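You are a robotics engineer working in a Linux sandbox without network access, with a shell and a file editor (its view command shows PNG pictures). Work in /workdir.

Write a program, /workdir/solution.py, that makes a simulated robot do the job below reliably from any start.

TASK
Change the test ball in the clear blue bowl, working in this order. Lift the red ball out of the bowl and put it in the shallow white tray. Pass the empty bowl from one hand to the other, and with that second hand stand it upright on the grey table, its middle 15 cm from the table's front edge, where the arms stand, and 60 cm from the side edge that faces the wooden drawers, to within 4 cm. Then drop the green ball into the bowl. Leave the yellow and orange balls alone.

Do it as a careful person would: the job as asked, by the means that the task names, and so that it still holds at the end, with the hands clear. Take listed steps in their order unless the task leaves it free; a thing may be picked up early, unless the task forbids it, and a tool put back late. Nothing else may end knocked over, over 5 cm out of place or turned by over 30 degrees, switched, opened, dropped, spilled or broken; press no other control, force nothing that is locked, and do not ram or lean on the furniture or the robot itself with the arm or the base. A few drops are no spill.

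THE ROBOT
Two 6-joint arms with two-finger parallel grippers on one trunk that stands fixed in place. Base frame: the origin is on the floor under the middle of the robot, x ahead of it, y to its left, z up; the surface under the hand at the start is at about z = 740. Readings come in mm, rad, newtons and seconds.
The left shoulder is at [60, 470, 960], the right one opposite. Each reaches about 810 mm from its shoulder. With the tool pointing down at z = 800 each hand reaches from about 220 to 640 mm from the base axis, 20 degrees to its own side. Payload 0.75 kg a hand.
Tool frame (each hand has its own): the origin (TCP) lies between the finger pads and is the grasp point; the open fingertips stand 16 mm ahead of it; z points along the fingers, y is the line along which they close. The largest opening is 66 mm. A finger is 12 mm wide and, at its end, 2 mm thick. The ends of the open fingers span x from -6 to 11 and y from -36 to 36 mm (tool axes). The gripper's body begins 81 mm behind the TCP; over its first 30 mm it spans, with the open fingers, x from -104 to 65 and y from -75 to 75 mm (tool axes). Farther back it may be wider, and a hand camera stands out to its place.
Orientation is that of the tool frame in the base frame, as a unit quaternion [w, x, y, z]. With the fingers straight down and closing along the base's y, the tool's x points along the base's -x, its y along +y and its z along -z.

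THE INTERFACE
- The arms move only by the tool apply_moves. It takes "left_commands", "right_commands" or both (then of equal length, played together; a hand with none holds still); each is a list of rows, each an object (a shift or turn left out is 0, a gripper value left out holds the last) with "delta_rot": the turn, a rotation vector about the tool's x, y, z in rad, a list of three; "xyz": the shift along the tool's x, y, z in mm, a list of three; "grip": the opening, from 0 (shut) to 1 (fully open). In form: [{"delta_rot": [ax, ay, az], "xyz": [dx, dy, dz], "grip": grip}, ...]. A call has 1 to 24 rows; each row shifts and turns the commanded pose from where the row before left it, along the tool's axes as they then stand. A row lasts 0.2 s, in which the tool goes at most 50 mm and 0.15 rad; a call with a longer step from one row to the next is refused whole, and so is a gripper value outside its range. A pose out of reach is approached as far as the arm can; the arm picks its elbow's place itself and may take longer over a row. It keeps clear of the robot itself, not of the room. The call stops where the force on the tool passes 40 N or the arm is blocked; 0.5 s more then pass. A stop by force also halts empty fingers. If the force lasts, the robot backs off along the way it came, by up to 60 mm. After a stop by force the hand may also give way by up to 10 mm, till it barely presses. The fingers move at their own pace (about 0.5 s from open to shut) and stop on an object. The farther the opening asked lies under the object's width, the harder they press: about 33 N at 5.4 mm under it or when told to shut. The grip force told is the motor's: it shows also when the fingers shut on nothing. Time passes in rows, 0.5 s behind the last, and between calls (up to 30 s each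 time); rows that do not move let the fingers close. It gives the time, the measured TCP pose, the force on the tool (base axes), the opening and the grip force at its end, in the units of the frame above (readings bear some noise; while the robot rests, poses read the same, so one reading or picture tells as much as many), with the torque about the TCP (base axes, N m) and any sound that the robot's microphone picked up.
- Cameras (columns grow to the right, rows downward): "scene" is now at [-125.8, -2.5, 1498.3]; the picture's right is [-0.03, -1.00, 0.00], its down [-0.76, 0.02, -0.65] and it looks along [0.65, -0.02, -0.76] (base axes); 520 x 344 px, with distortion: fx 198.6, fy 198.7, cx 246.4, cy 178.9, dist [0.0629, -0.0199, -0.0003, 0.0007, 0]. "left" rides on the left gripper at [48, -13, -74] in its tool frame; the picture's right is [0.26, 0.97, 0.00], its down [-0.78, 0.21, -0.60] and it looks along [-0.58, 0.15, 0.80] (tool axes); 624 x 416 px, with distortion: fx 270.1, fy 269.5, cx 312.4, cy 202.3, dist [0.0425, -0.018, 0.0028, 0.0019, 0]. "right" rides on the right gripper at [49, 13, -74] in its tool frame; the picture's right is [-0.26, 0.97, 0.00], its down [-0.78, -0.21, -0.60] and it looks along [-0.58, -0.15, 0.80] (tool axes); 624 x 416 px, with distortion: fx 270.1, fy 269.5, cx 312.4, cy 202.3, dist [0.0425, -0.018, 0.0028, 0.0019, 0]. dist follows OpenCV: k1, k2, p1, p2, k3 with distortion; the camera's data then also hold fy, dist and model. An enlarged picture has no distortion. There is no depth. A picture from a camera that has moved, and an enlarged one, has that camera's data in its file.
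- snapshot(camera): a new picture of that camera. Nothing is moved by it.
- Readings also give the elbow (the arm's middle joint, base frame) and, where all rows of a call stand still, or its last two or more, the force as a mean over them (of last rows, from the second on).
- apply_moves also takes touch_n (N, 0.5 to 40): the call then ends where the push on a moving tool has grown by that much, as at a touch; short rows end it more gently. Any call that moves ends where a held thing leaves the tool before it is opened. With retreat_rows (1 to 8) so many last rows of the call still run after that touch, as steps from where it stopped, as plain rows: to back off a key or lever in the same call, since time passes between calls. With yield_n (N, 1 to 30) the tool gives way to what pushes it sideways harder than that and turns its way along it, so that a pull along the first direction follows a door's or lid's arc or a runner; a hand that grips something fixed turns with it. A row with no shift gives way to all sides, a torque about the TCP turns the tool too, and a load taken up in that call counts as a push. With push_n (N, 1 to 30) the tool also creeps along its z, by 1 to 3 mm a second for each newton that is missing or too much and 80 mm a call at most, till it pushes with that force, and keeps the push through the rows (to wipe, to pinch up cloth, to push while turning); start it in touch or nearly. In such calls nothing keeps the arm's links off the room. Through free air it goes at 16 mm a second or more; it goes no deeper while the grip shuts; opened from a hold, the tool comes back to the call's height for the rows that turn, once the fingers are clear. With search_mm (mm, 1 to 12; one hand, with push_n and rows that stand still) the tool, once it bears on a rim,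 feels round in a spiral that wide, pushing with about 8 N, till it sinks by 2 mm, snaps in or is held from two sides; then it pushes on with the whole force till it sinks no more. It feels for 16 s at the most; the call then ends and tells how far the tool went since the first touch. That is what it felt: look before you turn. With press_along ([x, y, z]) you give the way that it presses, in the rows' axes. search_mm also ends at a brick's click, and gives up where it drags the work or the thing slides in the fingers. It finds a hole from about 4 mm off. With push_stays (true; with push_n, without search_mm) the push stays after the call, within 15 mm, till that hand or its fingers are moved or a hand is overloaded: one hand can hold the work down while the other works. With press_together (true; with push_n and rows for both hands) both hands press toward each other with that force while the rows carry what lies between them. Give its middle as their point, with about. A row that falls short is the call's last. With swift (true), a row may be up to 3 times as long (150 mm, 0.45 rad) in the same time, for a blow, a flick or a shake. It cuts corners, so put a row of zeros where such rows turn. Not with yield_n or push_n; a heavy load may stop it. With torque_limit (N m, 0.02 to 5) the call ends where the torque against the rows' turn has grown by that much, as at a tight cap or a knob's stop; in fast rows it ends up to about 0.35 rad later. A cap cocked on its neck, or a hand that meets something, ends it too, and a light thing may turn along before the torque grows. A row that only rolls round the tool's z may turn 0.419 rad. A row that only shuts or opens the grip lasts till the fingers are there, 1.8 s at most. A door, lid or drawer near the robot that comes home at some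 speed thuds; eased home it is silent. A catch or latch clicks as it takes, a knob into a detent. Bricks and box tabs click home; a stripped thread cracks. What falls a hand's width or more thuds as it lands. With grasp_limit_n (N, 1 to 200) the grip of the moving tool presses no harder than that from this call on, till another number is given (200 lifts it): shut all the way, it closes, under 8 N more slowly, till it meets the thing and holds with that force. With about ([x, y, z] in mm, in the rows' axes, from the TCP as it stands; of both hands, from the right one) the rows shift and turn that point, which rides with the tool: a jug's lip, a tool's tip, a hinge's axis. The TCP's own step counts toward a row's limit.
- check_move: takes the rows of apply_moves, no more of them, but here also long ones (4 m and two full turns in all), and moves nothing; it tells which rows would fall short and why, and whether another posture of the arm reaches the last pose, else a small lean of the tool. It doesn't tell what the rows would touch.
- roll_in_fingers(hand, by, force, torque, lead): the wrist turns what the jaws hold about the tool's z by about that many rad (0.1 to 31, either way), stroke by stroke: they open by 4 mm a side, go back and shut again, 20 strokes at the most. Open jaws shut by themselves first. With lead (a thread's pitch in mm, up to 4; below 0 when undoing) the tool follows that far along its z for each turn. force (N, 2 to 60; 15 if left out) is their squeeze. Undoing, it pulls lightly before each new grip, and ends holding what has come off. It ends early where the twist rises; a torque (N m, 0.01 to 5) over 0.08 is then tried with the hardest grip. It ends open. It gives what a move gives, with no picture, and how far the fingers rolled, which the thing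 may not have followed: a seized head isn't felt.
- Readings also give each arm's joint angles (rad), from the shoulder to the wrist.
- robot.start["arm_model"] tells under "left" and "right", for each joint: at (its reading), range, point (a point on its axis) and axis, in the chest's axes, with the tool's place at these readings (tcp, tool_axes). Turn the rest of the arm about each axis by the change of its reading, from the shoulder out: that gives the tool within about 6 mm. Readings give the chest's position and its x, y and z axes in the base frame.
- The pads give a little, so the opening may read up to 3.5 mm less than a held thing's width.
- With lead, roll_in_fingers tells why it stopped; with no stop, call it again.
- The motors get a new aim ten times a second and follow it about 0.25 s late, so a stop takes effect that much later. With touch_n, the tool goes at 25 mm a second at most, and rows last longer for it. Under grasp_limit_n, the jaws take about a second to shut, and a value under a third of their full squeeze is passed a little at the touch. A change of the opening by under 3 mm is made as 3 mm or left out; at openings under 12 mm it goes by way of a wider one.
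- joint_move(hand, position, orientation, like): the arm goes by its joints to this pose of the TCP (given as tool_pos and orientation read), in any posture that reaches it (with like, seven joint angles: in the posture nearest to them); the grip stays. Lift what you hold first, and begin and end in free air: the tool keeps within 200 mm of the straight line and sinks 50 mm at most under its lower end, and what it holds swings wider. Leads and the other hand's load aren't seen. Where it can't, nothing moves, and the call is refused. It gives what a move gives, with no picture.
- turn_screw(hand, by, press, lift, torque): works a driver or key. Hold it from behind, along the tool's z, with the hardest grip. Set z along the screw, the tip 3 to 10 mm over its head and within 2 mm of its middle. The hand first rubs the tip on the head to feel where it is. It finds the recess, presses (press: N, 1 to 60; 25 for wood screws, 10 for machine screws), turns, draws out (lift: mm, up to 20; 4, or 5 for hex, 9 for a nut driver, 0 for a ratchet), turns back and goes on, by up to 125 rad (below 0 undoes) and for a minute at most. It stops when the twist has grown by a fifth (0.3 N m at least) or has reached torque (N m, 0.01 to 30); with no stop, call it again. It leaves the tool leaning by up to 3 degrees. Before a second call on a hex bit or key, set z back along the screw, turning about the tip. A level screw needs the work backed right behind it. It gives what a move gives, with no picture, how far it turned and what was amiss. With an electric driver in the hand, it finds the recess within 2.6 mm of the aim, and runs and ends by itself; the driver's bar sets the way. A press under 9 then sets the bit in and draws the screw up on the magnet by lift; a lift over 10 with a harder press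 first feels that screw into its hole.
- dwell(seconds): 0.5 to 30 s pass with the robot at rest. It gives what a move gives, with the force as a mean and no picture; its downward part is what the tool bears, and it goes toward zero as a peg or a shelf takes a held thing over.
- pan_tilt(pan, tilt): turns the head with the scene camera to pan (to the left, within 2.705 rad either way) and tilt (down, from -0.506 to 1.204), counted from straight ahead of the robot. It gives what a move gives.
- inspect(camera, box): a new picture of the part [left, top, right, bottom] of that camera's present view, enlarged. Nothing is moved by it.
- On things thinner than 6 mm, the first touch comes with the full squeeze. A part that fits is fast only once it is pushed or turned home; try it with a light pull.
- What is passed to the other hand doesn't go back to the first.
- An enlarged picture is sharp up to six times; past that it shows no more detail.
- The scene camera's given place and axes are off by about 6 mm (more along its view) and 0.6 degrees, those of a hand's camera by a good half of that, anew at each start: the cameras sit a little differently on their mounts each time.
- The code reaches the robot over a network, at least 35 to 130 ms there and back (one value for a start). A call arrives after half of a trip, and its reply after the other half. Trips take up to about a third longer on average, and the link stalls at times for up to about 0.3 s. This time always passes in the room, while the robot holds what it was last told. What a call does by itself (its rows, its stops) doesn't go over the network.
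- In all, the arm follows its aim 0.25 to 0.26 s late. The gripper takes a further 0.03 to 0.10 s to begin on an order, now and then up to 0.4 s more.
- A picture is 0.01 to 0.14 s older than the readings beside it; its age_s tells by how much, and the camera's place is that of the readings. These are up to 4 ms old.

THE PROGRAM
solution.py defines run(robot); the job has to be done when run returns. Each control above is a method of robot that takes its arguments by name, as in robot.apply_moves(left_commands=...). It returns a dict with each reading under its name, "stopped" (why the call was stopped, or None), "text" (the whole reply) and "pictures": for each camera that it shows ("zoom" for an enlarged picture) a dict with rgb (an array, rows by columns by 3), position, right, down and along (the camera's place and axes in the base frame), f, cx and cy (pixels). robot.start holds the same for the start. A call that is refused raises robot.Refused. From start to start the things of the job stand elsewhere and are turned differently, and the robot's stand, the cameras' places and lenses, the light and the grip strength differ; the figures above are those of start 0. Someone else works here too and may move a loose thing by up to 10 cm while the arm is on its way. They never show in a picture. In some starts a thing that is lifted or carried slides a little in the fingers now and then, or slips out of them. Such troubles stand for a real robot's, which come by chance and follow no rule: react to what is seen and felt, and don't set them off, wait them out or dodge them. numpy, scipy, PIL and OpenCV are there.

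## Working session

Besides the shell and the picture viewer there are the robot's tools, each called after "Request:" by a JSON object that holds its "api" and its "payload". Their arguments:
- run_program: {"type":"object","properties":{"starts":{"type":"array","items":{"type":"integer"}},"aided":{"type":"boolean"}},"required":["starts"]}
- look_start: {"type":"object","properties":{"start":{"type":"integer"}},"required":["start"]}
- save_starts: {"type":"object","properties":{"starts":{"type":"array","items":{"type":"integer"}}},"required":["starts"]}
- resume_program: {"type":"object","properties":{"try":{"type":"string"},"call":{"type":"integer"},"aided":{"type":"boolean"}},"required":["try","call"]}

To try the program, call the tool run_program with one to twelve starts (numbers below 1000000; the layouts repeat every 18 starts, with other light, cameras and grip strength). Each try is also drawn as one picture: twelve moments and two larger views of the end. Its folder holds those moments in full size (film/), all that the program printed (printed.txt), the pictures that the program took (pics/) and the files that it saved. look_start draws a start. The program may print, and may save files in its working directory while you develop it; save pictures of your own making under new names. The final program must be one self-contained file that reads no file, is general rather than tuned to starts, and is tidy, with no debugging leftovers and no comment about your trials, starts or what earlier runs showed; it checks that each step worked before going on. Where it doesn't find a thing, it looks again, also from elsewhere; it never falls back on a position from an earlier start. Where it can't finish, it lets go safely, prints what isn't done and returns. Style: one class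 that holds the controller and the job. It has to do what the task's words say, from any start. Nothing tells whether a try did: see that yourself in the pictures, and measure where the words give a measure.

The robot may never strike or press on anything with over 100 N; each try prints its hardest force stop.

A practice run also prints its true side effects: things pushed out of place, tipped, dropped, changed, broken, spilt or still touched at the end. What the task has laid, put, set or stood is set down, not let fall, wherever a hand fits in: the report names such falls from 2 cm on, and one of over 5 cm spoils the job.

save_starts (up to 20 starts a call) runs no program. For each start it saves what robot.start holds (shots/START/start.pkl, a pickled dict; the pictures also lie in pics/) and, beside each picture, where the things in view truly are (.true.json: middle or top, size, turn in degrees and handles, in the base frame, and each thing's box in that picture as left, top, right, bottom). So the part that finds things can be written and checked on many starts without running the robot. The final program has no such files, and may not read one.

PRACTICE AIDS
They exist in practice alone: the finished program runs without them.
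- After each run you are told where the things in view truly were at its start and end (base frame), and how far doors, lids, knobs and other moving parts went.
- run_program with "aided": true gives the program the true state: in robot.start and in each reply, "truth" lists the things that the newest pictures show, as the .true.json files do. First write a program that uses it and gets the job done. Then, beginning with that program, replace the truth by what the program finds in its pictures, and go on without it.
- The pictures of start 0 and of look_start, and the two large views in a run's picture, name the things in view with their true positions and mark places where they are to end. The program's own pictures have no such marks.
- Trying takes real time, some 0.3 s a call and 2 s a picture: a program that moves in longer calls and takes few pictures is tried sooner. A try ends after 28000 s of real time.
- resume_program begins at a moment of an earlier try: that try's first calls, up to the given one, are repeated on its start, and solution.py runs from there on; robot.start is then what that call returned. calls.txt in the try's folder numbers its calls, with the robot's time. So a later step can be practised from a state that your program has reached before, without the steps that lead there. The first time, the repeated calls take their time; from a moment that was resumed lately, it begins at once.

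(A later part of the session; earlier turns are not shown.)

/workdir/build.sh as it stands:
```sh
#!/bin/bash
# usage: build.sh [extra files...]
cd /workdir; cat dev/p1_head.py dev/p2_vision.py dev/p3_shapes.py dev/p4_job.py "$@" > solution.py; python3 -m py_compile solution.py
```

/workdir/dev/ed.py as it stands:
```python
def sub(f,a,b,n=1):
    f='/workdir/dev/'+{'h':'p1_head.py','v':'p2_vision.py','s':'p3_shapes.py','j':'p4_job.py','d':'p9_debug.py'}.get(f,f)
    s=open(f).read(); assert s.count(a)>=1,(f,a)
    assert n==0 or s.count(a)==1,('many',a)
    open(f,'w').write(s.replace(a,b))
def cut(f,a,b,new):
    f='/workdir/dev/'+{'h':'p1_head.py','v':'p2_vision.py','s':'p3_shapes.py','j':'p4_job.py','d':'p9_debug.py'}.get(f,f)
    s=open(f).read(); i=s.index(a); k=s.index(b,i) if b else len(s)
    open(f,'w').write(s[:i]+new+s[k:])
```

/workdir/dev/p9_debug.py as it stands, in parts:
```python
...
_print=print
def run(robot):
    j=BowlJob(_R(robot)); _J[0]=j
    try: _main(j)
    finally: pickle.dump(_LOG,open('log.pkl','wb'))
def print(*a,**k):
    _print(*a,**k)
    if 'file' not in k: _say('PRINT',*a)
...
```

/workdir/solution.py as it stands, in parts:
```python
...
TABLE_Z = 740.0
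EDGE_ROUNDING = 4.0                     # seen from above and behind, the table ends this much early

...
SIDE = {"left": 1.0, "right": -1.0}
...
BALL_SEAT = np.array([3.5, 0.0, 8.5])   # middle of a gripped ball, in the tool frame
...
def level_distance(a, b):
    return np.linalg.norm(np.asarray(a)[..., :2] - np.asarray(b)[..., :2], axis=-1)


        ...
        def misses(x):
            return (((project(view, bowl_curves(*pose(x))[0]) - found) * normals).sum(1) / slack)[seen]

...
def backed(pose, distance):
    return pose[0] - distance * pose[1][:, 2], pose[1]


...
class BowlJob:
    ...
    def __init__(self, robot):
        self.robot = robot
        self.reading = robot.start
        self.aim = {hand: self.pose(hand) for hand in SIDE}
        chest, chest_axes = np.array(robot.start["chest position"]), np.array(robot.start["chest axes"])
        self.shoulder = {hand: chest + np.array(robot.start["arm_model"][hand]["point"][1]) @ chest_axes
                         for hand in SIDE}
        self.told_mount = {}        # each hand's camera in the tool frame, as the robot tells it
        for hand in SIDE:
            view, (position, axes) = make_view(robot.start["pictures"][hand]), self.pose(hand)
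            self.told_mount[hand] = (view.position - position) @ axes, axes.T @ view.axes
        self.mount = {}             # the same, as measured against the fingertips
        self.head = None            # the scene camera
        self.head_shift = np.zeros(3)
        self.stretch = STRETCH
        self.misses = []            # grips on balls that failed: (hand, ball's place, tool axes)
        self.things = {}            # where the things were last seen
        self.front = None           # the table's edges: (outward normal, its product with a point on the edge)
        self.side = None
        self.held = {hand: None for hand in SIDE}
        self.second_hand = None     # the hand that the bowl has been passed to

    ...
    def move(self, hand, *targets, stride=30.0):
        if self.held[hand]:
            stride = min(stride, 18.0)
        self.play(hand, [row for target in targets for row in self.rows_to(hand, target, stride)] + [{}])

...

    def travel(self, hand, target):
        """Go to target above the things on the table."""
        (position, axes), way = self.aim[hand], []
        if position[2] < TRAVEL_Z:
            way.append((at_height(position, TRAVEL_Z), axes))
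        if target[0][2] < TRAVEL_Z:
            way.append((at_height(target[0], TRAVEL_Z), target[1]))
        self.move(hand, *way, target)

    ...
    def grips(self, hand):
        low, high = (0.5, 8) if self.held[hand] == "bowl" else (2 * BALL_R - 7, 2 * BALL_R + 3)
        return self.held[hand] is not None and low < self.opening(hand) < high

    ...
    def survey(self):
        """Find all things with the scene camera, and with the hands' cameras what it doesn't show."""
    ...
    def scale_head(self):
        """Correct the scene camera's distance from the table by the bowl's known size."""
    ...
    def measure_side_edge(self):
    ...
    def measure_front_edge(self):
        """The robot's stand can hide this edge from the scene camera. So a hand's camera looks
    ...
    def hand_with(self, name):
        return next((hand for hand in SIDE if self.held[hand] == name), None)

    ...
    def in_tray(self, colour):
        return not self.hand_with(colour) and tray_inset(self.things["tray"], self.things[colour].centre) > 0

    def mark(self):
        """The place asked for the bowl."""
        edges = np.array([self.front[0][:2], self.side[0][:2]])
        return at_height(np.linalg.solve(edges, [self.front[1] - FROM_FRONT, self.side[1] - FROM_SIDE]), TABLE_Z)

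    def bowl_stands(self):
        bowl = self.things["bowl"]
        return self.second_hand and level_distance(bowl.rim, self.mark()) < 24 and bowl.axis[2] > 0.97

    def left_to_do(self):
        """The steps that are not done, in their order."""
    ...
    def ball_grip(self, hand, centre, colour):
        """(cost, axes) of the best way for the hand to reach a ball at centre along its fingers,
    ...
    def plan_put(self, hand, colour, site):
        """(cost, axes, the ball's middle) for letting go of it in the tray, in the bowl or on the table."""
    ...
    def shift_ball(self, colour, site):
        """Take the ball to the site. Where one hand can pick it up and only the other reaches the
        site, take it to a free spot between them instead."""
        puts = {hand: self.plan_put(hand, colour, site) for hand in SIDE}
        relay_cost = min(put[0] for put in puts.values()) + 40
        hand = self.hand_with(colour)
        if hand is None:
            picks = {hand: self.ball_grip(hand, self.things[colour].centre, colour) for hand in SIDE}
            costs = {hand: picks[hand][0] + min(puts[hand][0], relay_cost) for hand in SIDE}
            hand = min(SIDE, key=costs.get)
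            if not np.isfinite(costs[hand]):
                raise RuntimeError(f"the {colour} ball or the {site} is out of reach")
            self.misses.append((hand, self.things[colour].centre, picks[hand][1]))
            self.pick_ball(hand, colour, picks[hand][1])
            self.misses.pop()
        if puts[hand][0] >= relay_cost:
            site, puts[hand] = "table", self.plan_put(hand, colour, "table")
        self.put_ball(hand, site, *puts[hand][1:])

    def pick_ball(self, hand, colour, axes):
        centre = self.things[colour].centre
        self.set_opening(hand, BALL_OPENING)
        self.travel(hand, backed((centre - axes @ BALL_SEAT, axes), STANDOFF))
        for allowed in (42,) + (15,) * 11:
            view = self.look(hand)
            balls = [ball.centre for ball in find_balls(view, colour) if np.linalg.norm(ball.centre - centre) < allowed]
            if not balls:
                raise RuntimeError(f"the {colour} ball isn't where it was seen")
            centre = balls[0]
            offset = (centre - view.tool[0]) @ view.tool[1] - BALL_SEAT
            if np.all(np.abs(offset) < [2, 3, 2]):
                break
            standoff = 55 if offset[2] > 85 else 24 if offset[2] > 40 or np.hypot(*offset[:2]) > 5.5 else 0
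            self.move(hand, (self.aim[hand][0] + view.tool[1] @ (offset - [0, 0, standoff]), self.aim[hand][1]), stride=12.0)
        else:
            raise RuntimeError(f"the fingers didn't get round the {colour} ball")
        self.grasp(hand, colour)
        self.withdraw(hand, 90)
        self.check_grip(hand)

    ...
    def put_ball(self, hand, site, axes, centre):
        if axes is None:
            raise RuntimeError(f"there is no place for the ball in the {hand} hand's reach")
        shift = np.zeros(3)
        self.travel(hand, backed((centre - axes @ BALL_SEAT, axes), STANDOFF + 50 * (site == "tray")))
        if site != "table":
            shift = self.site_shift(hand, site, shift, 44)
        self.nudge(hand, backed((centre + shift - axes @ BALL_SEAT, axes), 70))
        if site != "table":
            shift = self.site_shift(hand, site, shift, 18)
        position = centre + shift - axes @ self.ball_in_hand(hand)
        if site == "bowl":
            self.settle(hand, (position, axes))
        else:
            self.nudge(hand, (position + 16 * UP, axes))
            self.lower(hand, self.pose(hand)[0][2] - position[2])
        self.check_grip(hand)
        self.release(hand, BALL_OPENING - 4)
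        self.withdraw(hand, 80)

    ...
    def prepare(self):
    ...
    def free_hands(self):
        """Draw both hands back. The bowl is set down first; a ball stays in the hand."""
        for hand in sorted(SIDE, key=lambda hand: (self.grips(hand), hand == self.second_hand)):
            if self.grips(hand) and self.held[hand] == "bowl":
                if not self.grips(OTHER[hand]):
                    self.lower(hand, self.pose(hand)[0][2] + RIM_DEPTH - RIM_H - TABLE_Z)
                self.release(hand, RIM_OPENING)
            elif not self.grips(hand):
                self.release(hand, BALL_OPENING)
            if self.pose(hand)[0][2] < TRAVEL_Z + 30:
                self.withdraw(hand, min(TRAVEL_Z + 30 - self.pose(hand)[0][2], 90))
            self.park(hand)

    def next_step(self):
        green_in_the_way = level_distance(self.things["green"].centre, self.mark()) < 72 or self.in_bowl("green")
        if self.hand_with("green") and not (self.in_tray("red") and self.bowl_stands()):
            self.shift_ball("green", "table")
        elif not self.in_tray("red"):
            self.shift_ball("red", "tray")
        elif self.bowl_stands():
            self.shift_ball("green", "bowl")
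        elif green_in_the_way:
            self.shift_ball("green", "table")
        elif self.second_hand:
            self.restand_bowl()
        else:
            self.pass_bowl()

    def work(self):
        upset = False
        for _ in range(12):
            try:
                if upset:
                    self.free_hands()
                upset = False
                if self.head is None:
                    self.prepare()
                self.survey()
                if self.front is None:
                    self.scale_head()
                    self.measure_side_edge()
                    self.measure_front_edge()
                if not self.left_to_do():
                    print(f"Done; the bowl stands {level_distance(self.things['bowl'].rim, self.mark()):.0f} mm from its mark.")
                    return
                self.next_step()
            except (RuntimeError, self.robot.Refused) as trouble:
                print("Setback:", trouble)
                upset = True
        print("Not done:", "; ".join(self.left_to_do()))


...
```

```bash
cd /workdir && awk '{ if ($0 ~ /#(99|1[0-9][0-9]|2[0-9][0-9])\]/) print }' runs/013_start7/debug.txt | grep -v "ball_grip\| move " | cut -c1-220 | head -120
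```

```text
[ 117.5 #99]     find_bowl  -> None 0.8s 
[ 117.5 #99]     find_tray  -> <centre=[460. -68. 740.] angle=90.01 score=0.96> 0.3s 
[ 117.5 #100]     find_bowl  -> <rim=[443.8 210.3 806.9] axis=[-0.7 -0.1 57.3] score=0.73> 0.8s 
[ 117.5 #100]     find_tray  -> <centre=[460. -68. 740.] angle=90.01 score=0.97> 0.3s 
[ 117.5 #101]     find_bowl  -> None 0.6s 
[ 117.5 #101]     find_tray  -> None 0.3s 
[ 123.9 #104]     find_bowl  -> <rim=[433.5 220.8 813.8] axis=[-1.3 -2.3 57.2] score=0.57> 0.3s tool [481.2 234.7 976.7]
[ 123.9 #104]     find_tray  -> None 0.2s tool [481.2 234.7 976.7]
[ 123.9 #104]     find_balls [red] -> [] 0.0s tool [481.2 234.7 976.7]
[ 123.9 #104]     find_balls [orange] -> [] 0.0s tool [481.2 234.7 976.7]
[ 123.9 #104]     find_balls [yellow] -> [] 0.0s tool [481.2 234.7 976.7]
[ 123.9 #104]     find_balls [green] -> [<centre=[523.8 207.9 747.8] score=0.62>] 0.0s tool [481.2 234.7 976.7]
[ 126.4 #105]    things {'tray': '<centre=[460. -68. 740.] angle=90.01 score=0.97>', 'orange': '<centre=[ 444.7 -107.2  757. ] score=1.00>', 'yellow': '<centre=[ 480.8 -107.2  757. ] score=0.92>', 'bowl': '<rim=[436.1 20
[ 126.4 #105] shift_ball [green bowl]
[ 126.4 #105] pick_ball [left green R(x[-0.83 -0.47  0.3 ] z[-0.19 -0.26 -0.95])]
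[ 128.6 #107]    TRUTH [('bowl', [391.0, 283.0, 778.0], 0)]
[ 131.6 #108]     find_balls [green] -> [<centre=[518.7 205.1 749.4] score=1.00>] 0.0s tool [546.7 242.2 869.4]
[ 133.7 #110]     find_balls [green] -> [<centre=[518.  202.9 750.8] score=1.00>] 0.0s tool [537.3 223.3 812.7]
[ 135.1 #112]     find_balls [green] -> [<centre=[517.2 201.1 751.3] score=1.00>] 0.0s tool [527.2 213.1 781.4]
[ 136.6 #114]     find_balls [green] -> [<centre=[517.2 200.2 751.4] score=1.00>] 0.0s tool [522.2 205.1 758.3]
[ 136.6 #114] grasp [left green]
[ 136.6 #115]    TRUTH [('ball', [519.0, 201.0, 753.0], 4)]
[ 137.8 #116]    TRUTH [('ball', [514.0, 202.0, 753.0], 5)]
[ 139.0 #117]    TRUTH [('ball', [512.0, 202.0, 756.0], 5)]
[ 140.0 #118]    TRUTH [('ball', [512.0, 202.0, 763.0], 5)]
[ 140.9 #119]    TRUTH [('ball', [527.0, 226.0, 844.0], 6)]
[ 143.3 #119] put_ball [left bowl R(x[-0.87  0.5   0.  ] z[ 0.  0. -1.]) [436.1 207.4 767. ]]
[ 143.3 #120]    TRUTH [('ball', [436.0, 207.0, 870.0], 20)]
[ 146.7 #121]     find_bowl  -> None 0.0s tool [439.4 206.9 877.6]
[ 146.7 #121] PRINT Setback: the bowl isn't where it was seen
[ 146.7 #121] free_hands []
[ 146.7 #121] release [right 42.00]
[ 146.7 #122]    TRUTH [('ball', [435.0, 207.0, 870.0], 20)]
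[ 148.3 #123]    TRUTH [('ball', [435.0, 207.0, 871.0], 20)]
[ 149.3 #124]    TRUTH [('ball', [433.0, 208.0, 876.0], 20)]
[ 150.3 #125]    TRUTH [('ball', [434.0, 208.0, 899.0], 20)]
[ 151.7 #126]    TRUTH [('ball', [387.0, 337.0, 1035.0], 20)]
[ 154.6 #126] survey []
[ 154.6 #127]     find_bowl  -> None 0.7s 
[ 154.6 #127]     find_tray  -> <centre=[460. -68. 740.] angle=90.01 score=0.96> 0.3s 
[ 154.6 #128]     find_bowl  -> <rim=[401.7 284.2 807.5] axis=[-1.4  0.8 57.3] score=0.50> 0.7s 
[ 154.6 #128]     find_tray  -> <centre=[460. -68. 740.] angle=90.01 score=0.97> 0.3s 
[ 154.6 #128]    things {'tray': '<centre=[460. -68. 740.] angle=90.01 score=0.97>', 'orange': '<centre=[ 444.8 -107.2  757. ] score=1.00>', 'yellow': '<centre=[ 480.8 -107.2  757. ] score=0.92>', 'bowl': '<rim=[395.1 28
[ 154.6 #128] shift_ball [green table]
[ 154.6 #128] put_ball [left table R(x[-0.5   0.85 -0.15] z[ 0.08 -0.13 -0.99]) [350.   0. 753.]]
[ 154.6 #129]    TRUTH [('ball', [343.0, 18.0, 870.0], 29)]
[ 161.9 #130]    TRUTH [('ball', [345.0, 7.0, 829.0], 30)]
[ 163.5 #131]    TRUTH [('ball', [345.0, 7.0, 828.0], 30)]
[ 163.5 #131]     find_balls [green] -> [<centre=[344.3   8.2 826.3] score=0.38>] 0.0s tool [346.3   6.  834.8]
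[ 163.5 #131] ball_in_hand  => [ 4.2 -0.6  7.9] 0.0s
[ 163.5 #132]    TRUTH [('ball', [350.0, 1.0, 769.0], 29)]
[ 165.4 #132] lower [left 13.22]
[ 165.4 #133]    TRUTH [('ball', [350.0, 1.0, 765.0], 29)]
[ 166.3 #134]    TRUTH [('ball', [350.0, 0.0, 761.0], 29)]
[ 167.3 #135]    TRUTH [('ball', [350.0, 0.0, 757.0], 29)]
[ 168.3 #136]    TRUTH [('ball', [350.0, 1.0, 753.0], 29)]
[ 169.3 #137]    TRUTH [('ball', [351.0, 0.0, 752.0], 30)]
[ 171.2 #139]    TRUTH [('ball', [351.0, 0.0, 752.0], 29)]
[ 172.2 #139] release [left 38.00]
[ 172.2 #140]    TRUTH [('ball', [351.0, 0.0, 753.0], 29)]
[ 178.8 #144] survey []
[ 182.4 #146]     find_bowl  -> None 0.8s 
[ 182.4 #146]     find_tray  -> <centre=[460. -68. 740.] angle=90.01 score=0.96> 0.3s 
[ 182.4 #147]     find_bowl  -> <rim=[401.  283.8 808.4] axis=[-1.2  0.8 57.3] score=0.51> 0.9s 
[ 182.4 #147]     find_tray  -> <centre=[460. -68. 740.] angle=90.01 score=0.97> 0.3s 
[ 182.4 #147]    things {'tray': '<centre=[460. -68. 740.] angle=90.01 score=0.97>', 'orange': '<centre=[ 444.7 -107.2  757. ] score=1.00>', 'yellow': '<centre=[ 480.8 -107.2  757. ] score=0.92>', 'bowl': '<rim=[395.1 28
[ 182.4 #147] restand_bowl []
[ 182.4 #147] take_rim [left <rim=[395.1 280.6 816. ] axis=[ 0.   0.  57.3]> 1.55 0.00]
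[ 187.8 #150]     find_bowl  -> <rim=[383.  290.3 811.3] axis=[-1.  -2.6 57.2] score=0.57> 0.1s tool [401.5 374.7 916.6]
[ 190.1 #152]     find_bowl  -> <rim=[381.8 285.9 812.9] axis=[-1.  -2.4 57.2] score=0.52> 0.1s tool [387.6 365.2 847.9]
[ 191.8 #154]     find_bowl  -> <rim=[381.9 283.4 812.8] axis=[-0.9 -2.1 57.3] score=0.36> 0.1s tool [388.4 349.1 804.8]
[ 191.8 #154] grasp [left bowl]
[ 191.8 #155]    TRUTH [('bowl', [394.0, 287.0, 780.0], 3)]
[ 193.0 #156]    TRUTH [('bowl', [385.0, 286.0, 821.0], 3)]
[ 195.0 #156] stand_bowl [left <rim=[  5.3 -65.7   8.8] axis=[ -0.5 -16.6 -54.9]> 0.00]
[ 195.0 #157]     find_bowl  -> <rim=[392.9 283.2 858.8] axis=[ 3.2  0.4 57.2] score=0.70> 0.2s 
[ 195.0 #157] held_bowl  => <rim=[392.9 283.2 858.8] axis=[ 3.2  0.4 57.2] score=0.70> 0.2s
[ 195.0 #158]    TRUTH [('bowl', [434.0, 214.0, 832.0], 0)]
[ 197.0 #159]     find_bowl  -> <rim=[437.  210.6 871. ] axis=[ 0.   0.1 57.3] score=0.84> 0.1s 
[ 197.0 #159] held_bowl  => <rim=[437.  210.6 871. ] axis=[ 0.   0.1 57.3] score=0.84> 0.2s
[ 197.0 #160]    TRUTH [('bowl', [437.0, 211.0, 822.0], 1)]
[ 198.2 #161]     find_bowl  -> <rim=[440.  207.4 861.1] axis=[-0.7 -0.  57.3] score=0.82> 0.1s 
[ 198.2 #161] held_bowl  => <rim=[440.  207.4 861.1] axis=[-0.7 -0.  57.3] score=0.82> 0.1s
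[ 198.2 #161] lower [left 45.13]
[ 198.2 #162]    TRUTH [('bowl', [440.0, 210.0, 792.0], 1)]
[ 199.8 #163]    TRUTH [('bowl', [440.0, 210.0, 787.0], 1)]
[ 200.7 #164]    TRUTH [('bowl', [440.0, 210.0, 784.0], 1)]
[ 201.7 #165]    TRUTH [('bowl', [441.0, 210.0, 779.0], 1)]
[ 202.7 #166]    TRUTH [('bowl', [441.0, 209.0, 779.0], 2)]
[ 203.6 #167]    TRUTH [('bowl', [442.0, 208.0, 780.0], 3)]
[ 204.6 #168]    TRUTH [('bowl', [440.0, 209.0, 780.0], 2)]
[ 205.6 #168] release [left 46.00]
[ 205.6 #169]    TRUTH [('bowl', [440.0, 208.0, 778.0], 0)]
[ 211.5 #172] survey []
[ 213.4 #174]     find_bowl  -> None 0.9s 
[ 213.4 #174]     find_tray  -> <centre=[460. -68. 740.] angle=90.01 score=0.96> 0.3s 
[ 213.4 #175]     find_bowl  -> <rim=[451.4 207.7 807.1] axis=[-0.5 -0.1 57.3] score=0.77> 0.8s 
[ 213.4 #175]     find_tray  -> <centre=[460. -68. 740.] angle=90.01 score=0.97> 0.3s 
[ 213.4 #175]    things {'tray': '<centre=[460. -68. 740.] angle=90.01 score=0.97>', 'orange': '<centre=[ 444.9 -107.2  757. ] score=1.00>', 'yellow': '<centre=[ 480.8 -107.2  757. ] score=0.92>', 'bowl': '<rim=[443.8 20
[ 213.4 #175] shift_ball [green bowl]
[ 213.4 #175] pick_ball [left green R(x[-0.5   0.85 -0.15] z[ 0.08 -0.13 -0.99])]
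[ 221.3 #178]     find_balls [green] -> [<centre=[354.5   3.9 750.1] score=1.00>] 0.0s tool [346.3  14.5 876.2]
[ 223.5 #180]     find_balls [green] -> [<centre=[352.    3.1 751.1] score=1.00>] 0.0s tool [352.9   5.8 816.8]
[ 224.9 #182]     find_balls [green] -> [<centre=[350.6   2.1 751. ] score=1.00>] 0.0s tool [353.5   5.1 785. ]
[ 226.4 #184]     find_balls [green] -> [<centre=[349.5   1.  750.7] score=1.00>] 0.0s tool [348.3   4.7 756.2]
[ 227.8 #186]     find_balls [green] -> [<centre=[349.8   1.1 750.8] score=1.00>] 0.0s tool [347.1   5.5 762.4]
[ 229.1 #188]     find_balls [green] -> [<centre=[350.9   1.7 751.3] score=1.00>] 0.0s tool [349.5   0.9 779.9]
[ 230.3 #190]     find_balls [green] -> [<centre=[351.3   1.9 751.2] score=1.00>] 0.0s tool [353.2  -4.9 782.3]
[ 231.3 #192]     find_balls [green] -> [<centre=[350.1   1.3 750.8] score=1.00>] 0.0s tool [348.8   4.3 770.3]
[ 232.6 #194]     find_balls [green] -> [<centre=[350.7   1.8 751. ] score=1.00>] 0.0s tool [353.2  -2.3 775.2]
[ 233.9 #196]     find_balls [green] -> [<centre=[350.4   1.7 751. ] score=1.00>] 0.0s tool [354.9  -4.1 762.8]
[ 235.2 #198]     find_balls [green] -> [<centre=[349.6   0.9 750.8] score=1.00>] 0.0s tool [346.9   8.3 762.5]
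[ 236.4 #200]     find_balls [green] -> [<centre=[350.5   1.8 751. ] score=1.00>] 0.0s tool [348.5   4.9 778.8]
[ 237.7 #201] PRINT Setback: the fingers didn't get round the green ball
[ 237.7 #201] free_hands []
[ 237.7 #201] release [right 42.00]
[ 239.2 #202] release [left 42.00]
[ 249.7 #208] survey []
[ 249.7 #209]     find_bowl  -> None 0.8s 
[ 249.7 #209]     find_tray  -> <centre=[460. -68. 740.] angle=90.01 score=0.96> 0.3s 
```

```bash
cd /workdir && awk '{ if ($0 ~ /#(17[6-9]|18[0-9]|19[0-9]|2[0-2][0-9])\]/) print }' runs/013_start7/debug.txt | grep  " move \|find_balls" | cut -c1-220 | head -60
```

```text
[ 213.4 #176]       move left 2 pos [ 388.6  338.5 1041. ] lag [-1.4 -1.5 -9. ] F [-0.3 -0.3 -7.9] w 41.9  
[ 218.0 #177]       move left 14 pos [346.3  13.3 876.2] lag [-0.1  0.9  0.6] F [-9.5 16.3  0. ] w 41.9  
[ 221.3 #178]     find_balls [green] -> [<centre=[354.5   3.9 750.1] score=1.00>] 0.0s tool [346.3  14.5 876.2]
[ 221.3 #179]       move left 7 pos [352.7   4.4 816.9] lag [ 1.  -2.5  4. ] F [-1.4  0.5  5.4] w 41.9  
[ 223.5 #180]     find_balls [green] -> [<centre=[352.    3.1 751.1] score=1.00>] 0.0s tool [352.9   5.8 816.8]
[ 223.5 #181]       move left 4 pos [353.4   3.7 784.9] lag [ 3.4 -2.   5.1] F [ 2.9 -3.1  5.3] w 41.9  
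[ 224.9 #182]     find_balls [green] -> [<centre=[350.6   2.1 751. ] score=1.00>] 0.0s tool [353.5   5.1 785. ]
[ 224.9 #183]       move left 4 pos [348.3   3.3 756.2] lag [0.1 2.4 1.5] F [-9.3 15.6  4.9] w 41.9  
[ 226.4 #184]     find_balls [green] -> [<centre=[349.5   1.  750.7] score=1.00>] 0.0s tool [348.3   4.7 756.2]
[ 226.4 #185]       move left 4 pos [347.    4.2 762.1] lag [ -1.8   5.9 -19.8] F [-2.3  4.4 -6.2] w 41.9  
[ 227.8 #186]     find_balls [green] -> [<centre=[349.8   1.1 750.8] score=1.00>] 0.0s tool [347.1   5.5 762.4]
[ 227.8 #187]       move left 3 pos [349.3  -0.1 779.6] lag [ -2.1   5.7 -23.3] F [-0.2  1.3 -8.4] w 41.9  
[ 229.1 #188]     find_balls [green] -> [<centre=[350.9   1.7 751.3] score=1.00>] 0.0s tool [349.5   0.9 779.9]
[ 229.1 #189]       move left 3 pos [353.1  -6.  782.1] lag [-1.1  1.2 -1. ] F [-9.4 15.1  3.2] w 41.9  
[ 230.3 #190]     find_balls [green] -> [<centre=[351.3   1.9 751.2] score=1.00>] 0.0s tool [353.2  -4.9 782.3]
[ 230.3 #191]       move left 2 pos [348.8   2.8 770.2] lag [ -3.    2.2 -14.6] F [ 10.9 -17.9  -4.7] w 41.9  
[ 231.3 #192]     find_balls [green] -> [<centre=[350.1   1.3 750.8] score=1.00>] 0.0s tool [348.8   4.3 770.3]
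[ 231.3 #193]       move left 3 pos [353.2  -3.5 775.2] lag [-1.2  0.9  1.1] F [-10.4  15.9   4.5] w 41.9  
[ 232.6 #194]     find_balls [green] -> [<centre=[350.7   1.8 751. ] score=1.00>] 0.0s tool [353.2  -2.3 775.2]
[ 232.6 #195]       move left 3 pos [354.7  -5.5 762.8] lag [ 1.6 -3.2  3.9] F [0.2 0.3 4.5] w 41.9  
[ 233.9 #196]     find_balls [green] -> [<centre=[350.4   1.7 751. ] score=1.00>] 0.0s tool [354.9  -4.1 762.8]
[ 233.9 #197]       move left 3 pos [346.7   7.1 762.5] lag [ -1.2   2.3 -17.1] F [ 10.1 -17.   -8.6] w 41.9  
[ 235.2 #198]     find_balls [green] -> [<centre=[349.6   0.9 750.8] score=1.00>] 0.0s tool [346.9   8.3 762.5]
[ 235.2 #199]       move left 3 pos [348.4   3.6 778.8] lag [ -1.9   5.6 -21.8] F [-0.8  1.9 -7.6] w 41.9  
[ 236.4 #200]     find_balls [green] -> [<centre=[350.5   1.8 751. ] score=1.00>] 0.0s tool [348.5   4.9 778.8]
[ 236.4 #201]       move left 3 pos [354.3  -6.2 782.6] lag [0.7 1.1 1. ] F [-10.2  16.4   4.8] w 41.9  
[ 237.7 #202]       move right 5 pos [ 389.4 -340.6 1049. ] lag [-0.6 -0.6 -1. ] F [ 0.2  0.2 -0.1] w 42.9  
[ 239.2 #203]       move left 5 pos [354.6  -7.  783.2] lag [1.  0.3 1.6] F [-8.  15.1  3.9] w 41.9  
[ 240.8 #204]       move left 3 pos [352.4  -3.8 782.9] lag [ -1.2   3.5 -14.3] F [-4.6  7.3 -4.8] w 41.9  
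[ 242.0 #205]       move left 2 pos [351.7  -2.9 784.4] lag [ -1.9   4.4 -19.8] F [ 1.4 -1.5 -6.9] w 41.9  
[ 242.9 #206]       move left 2 pos [351.5  -2.5 789.3] lag [ -2.1   4.8 -21.9] F [ 4.2 -6.1 -7.5] w 41.9  
[ 243.9 #207]       move left 9 pos [344.6   7.4 876.6] lag [ -2.3   3.2 -23.6] F [ 0.2  0.6 -8.2] w 41.9  
[ 246.3 #208]       move left 14 pos [ 388.6  337.5 1038.5] lag [ -1.4  -2.5 -11.5] F [ 0.6 -0.9 -7.8] w 41.9  
[ 249.7 #211]       move left 2 pos [ 388.9  338.8 1040.4] lag [-1.1 -1.2 -9.6] F [ 1.1 -1.5 -5.8] w 41.9  
[ 254.0 #212]       move left 14 pos [340.2   3.5 878.3] lag [0.7 0.2 2.7] F [-8.7 17.5 -0.4] w 41.9  
[ 257.3 #213]     find_balls [green] -> [<centre=[355.   2. 751.] score=1.00>] 0.0s tool [340.1   4.2 878.5]
[ 257.3 #214]       move left 7 pos [349.3  -0.3 815.6] lag [ 0.5 -2.9  4.1] F [ 2.  -3.1  5.4] w 41.9  
[ 259.4 #215]     find_balls [green] -> [<centre=[351.9   0.7 751.9] score=1.00>] 0.0s tool [349.2   0.6 815.7]
[ 259.4 #216]       move left 4 pos [350.7   0.5 784.8] lag [ 0.7 -2.9  4.5] F [ 1.3 -3.3  4. ] w 41.9  
[ 260.8 #217]     find_balls [green] -> [<centre=[350.5  -0.1 752.4] score=1.00>] 0.0s tool [350.7   1.  785. ]
[ 260.8 #218]       move left 3 pos [351.    2.1 757.1] lag [-0.9  0.3  0.4] F [-9.7 16.   5. ] w 41.9  
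[ 262.1 #219]     find_balls [green] -> [<centre=[349.3  -0.6 751.7] score=1.00>] 0.0s tool [350.8   2.9 757. ]
[ 262.1 #220]       move left 2 pos [353.5  -2.  761.4] lag [1.  0.2 1.1] F [-9.9 19.6  3.2] w 41.9  
[ 263.1 #221]     find_balls [green] -> [<centre=[349.6  -0.6 752. ] score=1.00>] 0.0s tool [353.3  -1.3 761.6]
[ 263.1 #222]       move left 2 pos [353.7  -2.4 761.5] lag [ 1.2 -0.2  1.2] F [-8.4 14.3  3.8] w 22.8  
[ 264.4 #223]       move left 3 pos [351.5   2.4 761.1] lag [ -1.    4.6 -14.4] F [-1.3  2.  -5.2] w 22.8  
[ 265.5 #224]       move left 2 pos [350.5   4.3 762. ] lag [ -2.    6.5 -20.5] F [-1.7  2.7 -6.9] w 22.8  
[ 266.5 #225]       move left 2 pos [350.8   3.8 767.3] lag [ -1.7   6.  -22.2] F [ 2.4 -3.8 -8.3] w 22.8  
[ 267.5 #226]       move left 9 pos [339.6   5.2 855.5] lag [  0.1   4.1 -23. ] F [-0.2  0.9 -9.6] w 22.8  
[ 269.8 #227]       move left 14 pos [444.9 202.9 876.1] lag [ -1.9  -0.4 -14.4] F [ 13.3 -10.   -4.8] w 22.8  
[ 273.2 #229]       move left 4 pos [443.7 208.4 854.5] lag [-2.2 -1.4 -5.1] F [ 9.6 -7.   0.5] w 22.8  
```

```bash
cd /workdir && for d in runs/012_start* runs/013_start*; do echo $d $(awk '/pick_ball|take_rim/{if(n)printf "%d ",n; n=0; on=1} / grasp |Setback/{if(on)printf "%d ",n; on=0;n=0} /find_balls|find_bowl/{if(on)n++}' $d/debug.txt); done
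```

```text
runs/012_start1 4 3 3 4
runs/012_start10 4 4 3 4
runs/012_start6 4 3 3 7
runs/012_start7 5
runs/012_start8 5 4 3 6
runs/012_start9 5 3 3 6
runs/013_start11 5 3 4 5
runs/013_start12 4 4 4 4
runs/013_start13 5 3 3 5
runs/013_start14 5 3 3 4
runs/013_start15 4 3 4 4
runs/013_start16 4 3 3 12
runs/013_start17 6 4 3 4
runs/013_start7 5 3 4 4 3 12 5
runs/013_start9 5 3 3 4
```

```bash
cd /workdir && cp -r dev dev_bak_013 && cat > /tmp/e.py <<'EOF'
exec(open('dev/ed.py').read())
cut('j','''            offset = (centre - view.tool[0]) @ view.tool[1] - BALL_SEAT
''','''        else:
            raise RuntimeError(f"the fingers didn't get round''','''            offset = (centre - view.tool[0]) @ view.tool[1] - BALL_SEAT
            if abs(offset[0]) < 2.5 and abs(offset[1]) < 4 and -3.2 < offset[2] < 2:
                break
            askew = offset[2] > 15 and np.hypot(*offset[:2]) > 5.5
            standoff = 55 if offset[2] > 85 else 24 if offset[2] > 40 or askew else 0
            self.close_in(hand, view.tool[1] @ (offset - [0, 0, standoff]))
''')
sub('j','''    def travel(self, hand, target):''','''    def close_in(self, hand, shift):
        """Shift the aim. The last stretch always runs along the fingers, so that the lag stays alike."""
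        position, axes = self.aim[hand]
        target = position + shift, axes
        self.move(hand, backed(target, max(shift @ axes[:, 2], 20)), target, stride=12.0)

    def travel(self, hand, target):''')
cut('j','''            self.misses.append((hand, self.things[colour].centre, picks[hand][1]))''','''    def pick_ball''','''            self.misses.append((hand, self.things[colour].centre, picks[hand][1]))
            self.pick_ball(hand, colour, picks[hand][1])
            self.misses.pop()
        if puts[hand][0] >= relay_cost:
            site, puts[hand] = "table", self.plan_put(hand, colour, "table")
        _, axes, centre = puts[hand]
        if axes is None:
            raise RuntimeError(f"there is no place for the {colour} ball in the {hand} hand's reach")
        self.misses.append((hand, centre, axes))
        self.put_ball(hand, site, axes, centre)
        self.misses.pop()

''')
sub('j','''        if axes is None:
            raise RuntimeError(f"there is no place for the ball in the {hand} hand's reach")
''','')
sub('j','''        self.misses = []            # grips on balls that failed: (hand, ball's place, tool axes)''','''        self.misses = []            # approaches with or to a ball that failed: (hand, ball's place, tool axes)''')
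cut('j','''    def work(self):''','''def run(robot)''','''    def take_stock(self):
        if self.head is None:
            self.prepare()
        self.survey()
        if self.front is None:
            self.scale_head()
            self.measure_side_edge()
            self.measure_front_edge()

    def attempt(self, step, *arguments):
        """Run a step and tell whether it went through. If it didn't, draw the hands back."""
        for action in (lambda: step(*arguments), self.free_hands, self.free_hands, self.free_hands):
            try:
                action()
                return action != self.free_hands
            except (RuntimeError, ValueError, cv2.error, self.robot.Refused) as trouble:
                print("Setback:", trouble)
        return False

    def work(self):
        for _ in range(ROUNDS):
            if self.attempt(self.take_stock):
                if not self.left_to_do():
                    print(f"Done; the bowl stands {self.off_mark():.0f} mm from its mark.")
                    return
                self.attempt(self.next_step)
        for colour in ("red", "green") * 2:
            if self.hand_with(colour):
                self.attempt(self.shift_ball, colour, "table")
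        self.attempt(self.take_stock)
        print("Not done:", "; ".join(self.left_to_do()) or "nothing")


''')
sub('j','''        bowl = self.things["bowl"]
        return self.second_hand and level_distance(bowl.rim, self.mark()) < 24 and bowl.axis[2] > 0.97
''','''        return self.second_hand and self.off_mark() < 24 and self.things["bowl"].axis[2] > 0.97
''')
sub('j','''    def bowl_stands(self):''','''    def off_mark(self):
        return level_distance(self.things["bowl"].rim, self.mark())

    def bowl_stands(self):''')
sub('h','''EDGE_ROUNDING = 4.0 ''','''ROUNDS = 16                             # of looking at the table and doing the next step
EDGE_ROUNDING = 4.0 ''')
EOF
python3 /tmp/e.py && ./build.sh dev/p9_debug.py && python3 -c "import ast;ast.parse(open('solution.py').read())"
```

```text
(no output)
```

```bash
cd /workdir && cat > /tmp/e.py <<'EOF'
exec(open('dev/ed.py').read())
sub('j','''        self.second_hand = None ''','''        self.red_fell = False       # the red ball left the fingers before it was set down
        self.second_hand = None ''')
sub('j','''            elif not self.grips(hand):
''','''            elif not self.grips(hand):
                self.red_fell = self.red_fell or self.held[hand] == "red"
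''')
sub('j','''        if self.hand_with("green") and not (self.in_tray("red") and self.bowl_stands()):
            self.shift_ball("green", "table")
        elif not self.in_tray("red"):
''','''        set_red_again = self.red_fell and any(self.ball_grip(hand, self.things["red"].centre, "red")[0] < 25 for hand in SIDE)
        self.red_fell = False
        if self.hand_with("green") and not (self.in_tray("red") and self.bowl_stands()):
            self.shift_ball("green", "table")
        elif set_red_again or not self.in_tray("red"):
''')
EOF
python3 /tmp/e.py && ./build.sh dev/p9_debug.py && python3 -c "import ast;ast.parse(open('solution.py').read())"
```

```text
(no output)
```

Request:
{"api": "run_program", "payload": {"starts": [18,19,20,21,22,23,24,25,26,27,28,29], "aided": true}}

```text
start 18: the program ran to its end; ended at 155 s after 124 calls; force stops 0; side effects: none; picture: runs/014_start18/film.png
truly, at the start (base frame, mm): ball middle [410.0, 7.0, 757.0], turned -90.0 degrees; ball tray middle [410.0, -153.0, 752.0], turned -90.0 degrees; bowl middle [410.0, 7.0, 778.0], turned -90.0 degrees; table front strip top [370.0, 118.0, 740.0], turned -90.0 degrees; ball middle [463.0, 238.0, 753.0], turned -52.0 degrees; ball middle [392.0, -193.0, 757.0], turned -90.0 degrees; ball middle [428.0, -193.0, 757.0], turned -90.0 degrees
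truly, at the end (base frame, mm): ball middle [406.0, -130.0, 757.0], turned -47.0 degrees; ball tray middle [408.0, -154.0, 752.0], turned -90.0 degrees; bowl middle [376.0, 111.0, 778.0], turned -117.0 degrees; table front strip top [370.0, 118.0, 740.0], turned -90.0 degrees; ball middle [378.0, 112.0, 757.0], turned -67.0 degrees; ball middle [390.0, -194.0, 757.0], turned -90.0 degrees; ball middle [426.0, -194.0, 757.0], turned -90.0 degrees
Done; the bowl stands 5 mm from its mark.

start 19: the program ran to its end; ended at 157 s after 123 calls; force stops 0; side effects: none; picture: runs/014_start19/film.png
truly, at the start (base frame, mm): ball middle [410.0, -148.0, 757.0], turned -90.0 degrees; ball tray middle [410.0, -308.0, 752.0], turned -90.0 degrees; bowl middle [410.0, -148.0, 778.0], turned -90.0 degrees; table front strip top [370.0, 118.0, 740.0], turned -90.0 degrees; ball middle [422.0, 15.0, 753.0], turned -9.0 degrees; ball middle [392.0, -348.0, 757.0], turned -90.0 degrees; ball middle [428.0, -348.0, 757.0], turned -90.0 degrees
truly, at the end (base frame, mm): ball middle [403.0, -282.0, 757.0], turned 151.0 degrees; ball tray middle [410.0, -309.0, 752.0], turned -90.0 degrees; bowl middle [381.0, 112.0, 778.0], turned -97.0 degrees; table front strip top [370.0, 118.0, 740.0], turned -90.0 degrees; ball middle [379.0, 112.0, 757.0], turned -10.0 degrees; ball middle [392.0, -349.0, 757.0], turned -90.0 degrees; ball middle [428.0, -349.0, 757.0], turned -90.0 degrees
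Done; the bowl stands 5 mm from its mark.

start 20: the program ran to its end; ended at 245 s after 186 calls; force stops 0; side effects: none; picture: runs/014_start20/film.png
truly, at the start (base frame, mm): ball middle [360.0, -57.0, 757.0], turned -90.0 degrees; ball tray middle [360.0, -217.0, 752.0], turned -90.0 degrees; bowl middle [360.0, -57.0, 778.0], turned -90.0 degrees; table front strip top [320.0, 218.0, 740.0], turned -90.0 degrees; ball middle [426.0, 124.0, 753.0], turned 87.0 degrees; ball middle [342.0, -257.0, 757.0], turned -90.0 degrees; ball middle [378.0, -257.0, 757.0], turned -90.0 degrees
truly, at the end (base frame, mm): ball middle [358.0, -196.0, 757.0], turned 61.0 degrees; ball tray middle [358.0, -218.0, 752.0], turned -90.0 degrees; bowl middle [334.0, 216.0, 778.0], turned -97.0 degrees; table front strip top [320.0, 218.0, 740.0], turned -90.0 degrees; ball middle [338.0, 216.0, 757.0], turned 133.0 degrees; ball middle [376.0, -258.0, 757.0], turned -90.0 degrees; ball middle [340.0, -258.0, 757.0], turned -90.0 degrees
Setback: the bowl isn't where it was seen
Done; the bowl stands 5 mm from its mark.

start 21: the program ran to its end; ended at 156 s after 124 calls; force stops 0; side effects: none; picture: runs/014_start21/film.png
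truly, at the start (base frame, mm): ball middle [460.0, -92.0, 757.0], turned -90.0 degrees; ball tray middle [460.0, -252.0, 752.0], turned -90.0 degrees; bowl middle [460.0, -92.0, 778.0], turned -90.0 degrees; table front strip top [420.0, 218.0, 740.0], turned -90.0 degrees; ball middle [433.0, 36.0, 753.0], turned 167.0 degrees; ball middle [442.0, -292.0, 757.0], turned -90.0 degrees; ball middle [478.0, -292.0, 757.0], turned -90.0 degrees
truly, at the end (base frame, mm): ball middle [451.0, -229.0, 757.0], turned 151.0 degrees; ball tray middle [460.0, -253.0, 752.0], turned -90.0 degrees; bowl middle [428.0, 206.0, 778.0], turned -99.0 degrees; table front strip top [420.0, 218.0, 740.0], turned -90.0 degrees; ball middle [429.0, 208.0, 757.0], turned 168.0 degrees; ball middle [442.0, -293.0, 757.0], turned -90.0 degrees; ball middle [478.0, -293.0, 757.0], turned -90.0 degrees
Done; the bowl stands 9 mm from its mark.

start 22: the program ran to its end; ended at 221 s after 165 calls; force stops 1, the hardest at 40 N; side effects: none; picture: runs/014_start22/film.png
truly, at the start (base frame, mm): ball middle [460.0, -1.0, 757.0], turned -90.0 degrees; ball tray middle [460.0, -161.0, 752.0], turned -90.0 degrees; bowl middle [460.0, -1.0, 778.0], turned -90.0 degrees; table front strip top [420.0, 118.0, 740.0], turned -90.0 degrees; ball middle [520.0, 109.0, 753.0], turned -90.0 degrees; ball middle [442.0, -201.0, 757.0], turned -90.0 degrees; ball middle [478.0, -201.0, 757.0], turned -90.0 degrees
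truly, at the end (base frame, mm): ball middle [457.0, -144.0, 757.0], turned -75.0 degrees; ball tray middle [457.0, -163.0, 752.0], turned -90.0 degrees; bowl middle [429.0, 109.0, 778.0], turned -101.0 degrees; table front strip top [420.0, 118.0, 740.0], turned -90.0 degrees; ball middle [427.0, 110.0, 757.0], turned 31.0 degrees; ball middle [439.0, -203.0, 757.0], turned -90.0 degrees; ball middle [475.0, -203.0, 757.0], turned -90.0 degrees
Setback: the left hand was stopped: stopped in row 1 (left hand): the force on the tool passed its limit at 40 N (the readings are from after the stop); the commanded pose is now the measured one
Setback: the green ball isn't where it was seen
Done; the bowl stands 4 mm from its mark.

start 23: the program ran to its end; ended at 155 s after 116 calls; force stops 0; side effects: none; picture: runs/014_start23/film.png
truly, at the start (base frame, mm): ball middle [410.0, -106.0, 757.0], turned -90.0 degrees; ball tray middle [410.0, -266.0, 752.0], turned -90.0 degrees; bowl middle [410.0, -106.0, 778.0], turned -90.0 degrees; table front strip top [370.0, 168.0, 740.0], turned -90.0 degrees; ball middle [342.0, 0.0, 753.0], turned -147.0 degrees; ball middle [392.0, -306.0, 757.0], turned -90.0 degrees; ball middle [428.0, -306.0, 757.0], turned -90.0 degrees
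truly, at the end (base frame, mm): ball middle [401.0, -243.0, 757.0], turned 151.0 degrees; ball tray middle [409.0, -267.0, 752.0], turned -90.0 degrees; bowl middle [379.0, 161.0, 778.0], turned -97.0 degrees; table front strip top [370.0, 168.0, 740.0], turned -90.0 degrees; ball middle [383.0, 165.0, 757.0], turned -132.0 degrees; ball middle [391.0, -307.0, 757.0], turned -90.0 degrees; ball middle [427.0, -307.0, 757.0], turned -90.0 degrees
Done; the bowl stands 4 mm from its mark.

start 24: the program ran to its end; ended at 157 s after 119 calls; force stops 0; side effects: none; picture: runs/014_start24/film.png
truly, at the start (base frame, mm): ball middle [360.0, -143.0, 757.0], turned -90.0 degrees; ball tray middle [360.0, -303.0, 752.0], turned -90.0 degrees; bowl middle [360.0, -143.0, 778.0], turned -90.0 degrees; table front strip top [320.0, 168.0, 740.0], turned -90.0 degrees; ball middle [428.0, 8.0, 753.0], turned 24.0 degrees; ball middle [342.0, -343.0, 757.0], turned -90.0 degrees; ball middle [378.0, -343.0, 757.0], turned -90.0 degrees; plastic table sheet middle [675.0, 100.0, 741.0], its own corners [[459.0, 612.0, 740.0], [456.0, -430.0, 740.0], [904.0, -429.0, 740.0], [905.0, 437.0, 740.0]], 100% lying open
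truly, at the end (base frame, mm): ball middle [355.0, -284.0, 757.0], turned 151.0 degrees; ball tray middle [358.0, -305.0, 752.0], turned -90.0 degrees; bowl middle [336.0, 160.0, 778.0], turned -98.0 degrees; table front strip top [320.0, 168.0, 740.0], turned -90.0 degrees; ball middle [337.0, 163.0, 757.0], turned 24.0 degrees; ball middle [376.0, -345.0, 757.0], turned -90.0 degrees; ball middle [340.0, -345.0, 757.0], turned -90.0 degrees
Done; the bowl stands 2 mm from its mark.

start 25: the program ran to its end; ended at 159 s after 123 calls; force stops 0; side effects: none; picture: runs/014_start25/film.png
truly, at the start (base frame, mm): ball middle [460.0, 90.0, 757.0], turned -90.0 degrees; ball tray middle [460.0, -70.0, 752.0], turned -90.0 degrees; bowl middle [460.0, 90.0, 778.0], turned -90.0 degrees; table front strip top [420.0, 218.0, 740.0], turned -90.0 degrees; ball middle [520.0, 200.0, 753.0], turned -90.0 degrees; ball middle [442.0, -110.0, 757.0], turned -90.0 degrees; ball middle [478.0, -110.0, 757.0], turned -90.0 degrees
truly, at the end (base frame, mm): ball middle [459.0, -44.0, 757.0], turned 44.0 degrees; ball tray middle [457.0, -65.0, 752.0], turned -89.0 degrees; bowl middle [426.0, 210.0, 778.0], turned -78.0 degrees; table front strip top [420.0, 218.0, 740.0], turned -90.0 degrees; ball middle [427.0, 211.0, 757.0], turned -134.0 degrees; ball middle [440.0, -106.0, 757.0], turned -89.0 degrees; ball middle [476.0, -105.0, 757.0], turned -89.0 degrees
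Done; the bowl stands 7 mm from its mark.

start 26: the program ran to its end; ended at 149 s after 121 calls; force stops 0; side effects: none; picture: runs/014_start26/film.png
truly, at the start (base frame, mm): ball middle [410.0, 16.0, 757.0], turned -90.0 degrees; ball tray middle [410.0, -144.0, 752.0], turned -90.0 degrees; bowl middle [410.0, 16.0, 778.0], turned -90.0 degrees; table front strip top [370.0, 118.0, 740.0], turned -90.0 degrees; ball middle [486.0, 224.0, 753.0], turned -120.0 degrees; ball middle [392.0, -184.0, 757.0], turned -90.0 degrees; ball middle [428.0, -184.0, 757.0], turned -90.0 degrees
truly, at the end (base frame, mm): ball middle [403.0, -123.0, 757.0], turned -147.0 degrees; ball tray middle [409.0, -144.0, 752.0], turned -90.0 degrees; bowl middle [386.0, 111.0, 778.0], turned -100.0 degrees; table front strip top [370.0, 118.0, 740.0], turned -90.0 degrees; ball middle [387.0, 113.0, 757.0], turned -135.0 degrees; ball middle [391.0, -184.0, 757.0], turned -90.0 degrees; ball middle [427.0, -184.0, 757.0], turned -90.0 degrees
Done; the bowl stands 1 mm from its mark.

start 27: the program ran to its end; ended at 151 s after 121 calls; force stops 0; side effects: none; picture: runs/014_start27/film.png
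truly, at the start (base frame, mm): ball middle [460.0, 76.0, 757.0], turned -90.0 degrees; ball tray middle [460.0, -84.0, 752.0], turned -90.0 degrees; bowl middle [460.0, 76.0, 778.0], turned -90.0 degrees; table front strip top [420.0, 118.0, 740.0], turned -90.0 degrees; ball middle [461.0, 256.0, 753.0], turned -141.0 degrees; ball middle [442.0, -124.0, 757.0], turned -90.0 degrees; ball middle [478.0, -124.0, 757.0], turned -90.0 degrees
truly, at the end (base frame, mm): ball middle [452.0, -65.0, 757.0], turned -149.0 degrees; ball tray middle [448.0, -82.0, 752.0], turned -89.0 degrees; bowl middle [429.0, 107.0, 778.0], turned -80.0 degrees; table front strip top [420.0, 118.0, 740.0], turned -90.0 degrees; ball middle [427.0, 106.0, 757.0], turned -156.0 degrees; ball middle [434.0, -120.0, 757.0], turned -89.0 degrees; ball middle [470.0, -120.0, 757.0], turned -89.0 degrees
Done; the bowl stands 4 mm from its mark.

start 28: the program ran to its end; ended at 1238 s after 705 calls; force stops 0; side effects: none; picture: runs/014_start28/film.png
truly, at the start (base frame, mm): ball middle [410.0, -208.0, 757.0], turned -90.0 degrees; ball tray middle [410.0, -368.0, 752.0], turned -90.0 degrees; bowl middle [410.0, -208.0, 778.0], turned -90.0 degrees; table front strip top [370.0, 168.0, 740.0], turned -90.0 degrees; ball middle [369.0, -36.0, 753.0], turned 128.0 degrees; ball middle [392.0, -408.0, 757.0], turned -90.0 degrees; ball middle [428.0, -408.0, 757.0], turned -90.0 degrees
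truly, at the end (base frame, mm): ball middle [410.0, -208.0, 757.0], turned -90.0 degrees; ball tray middle [410.0, -368.0, 752.0], turned -90.0 degrees; bowl middle [410.0, -208.0, 778.0], turned -90.0 degrees; table front strip top [370.0, 168.0, 740.0], turned -90.0 degrees; ball middle [369.0, -36.0, 753.0], turned 128.0 degrees; ball middle [392.0, -408.0, 757.0], turned -90.0 degrees; ball middle [428.0, -408.0, 757.0], turned -90.0 degrees
Setback: the table's front edge wasn't found
Setback: the table's front edge wasn't found
Setback: the table's front edge wasn't found
Setback: the table's front edge wasn't found
Setback: the table's front edge wasn't found
Setback: the table's front edge wasn't found
Setback: the table's front edge wasn't found
Setback: the table's front edge wasn't found
Setback: the table's front edge wasn't found
Setback: the table's front edge wasn't found
Setback: the table's front edge wasn't found
Setback: the table's front edge wasn't found
Setback: the table's front edge wasn't found
Setback: the table's front edge wasn't found
Setback: the table's front edge wasn't found
Setback: the table's front edge wasn't found
Setback: the table's front edge wasn't found
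Not done: put the red ball in the tray; pass the bowl to the other hand; stand the bowl on its mark; drop the green ball into the bowl

start 29: the program ran to its end; ended at 155 s after 127 calls; force stops 0; side effects: none; picture: runs/014_start29/film.png
truly, at the start (base frame, mm): ball middle [410.0, 144.0, 757.0], turned -90.0 degrees; ball tray middle [410.0, -16.0, 752.0], turned -90.0 degrees; bowl middle [410.0, 144.0, 778.0], turned -90.0 degrees; table front strip top [370.0, 168.0, 740.0], turned -90.0 degrees; ball middle [393.0, 287.0, 753.0], turned 20.0 degrees; ball middle [392.0, -56.0, 757.0], turned -90.0 degrees; ball middle [428.0, -56.0, 757.0], turned -90.0 degrees
truly, at the end (base frame, mm): ball middle [408.0, 18.0, 757.0], turned 28.0 degrees; ball tray middle [409.0, -11.0, 752.0], turned -90.0 degrees; bowl middle [381.0, 157.0, 778.0], turned -103.0 degrees; table front strip top [370.0, 168.0, 740.0], turned -90.0 degrees; ball middle [386.0, 157.0, 757.0], turned -10.0 degrees; ball middle [391.0, -53.0, 757.0], turned -90.0 degrees; ball middle [427.0, -53.0, 757.0], turned -90.0 degrees
Done; the bowl stands 0 mm from its mark.
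```

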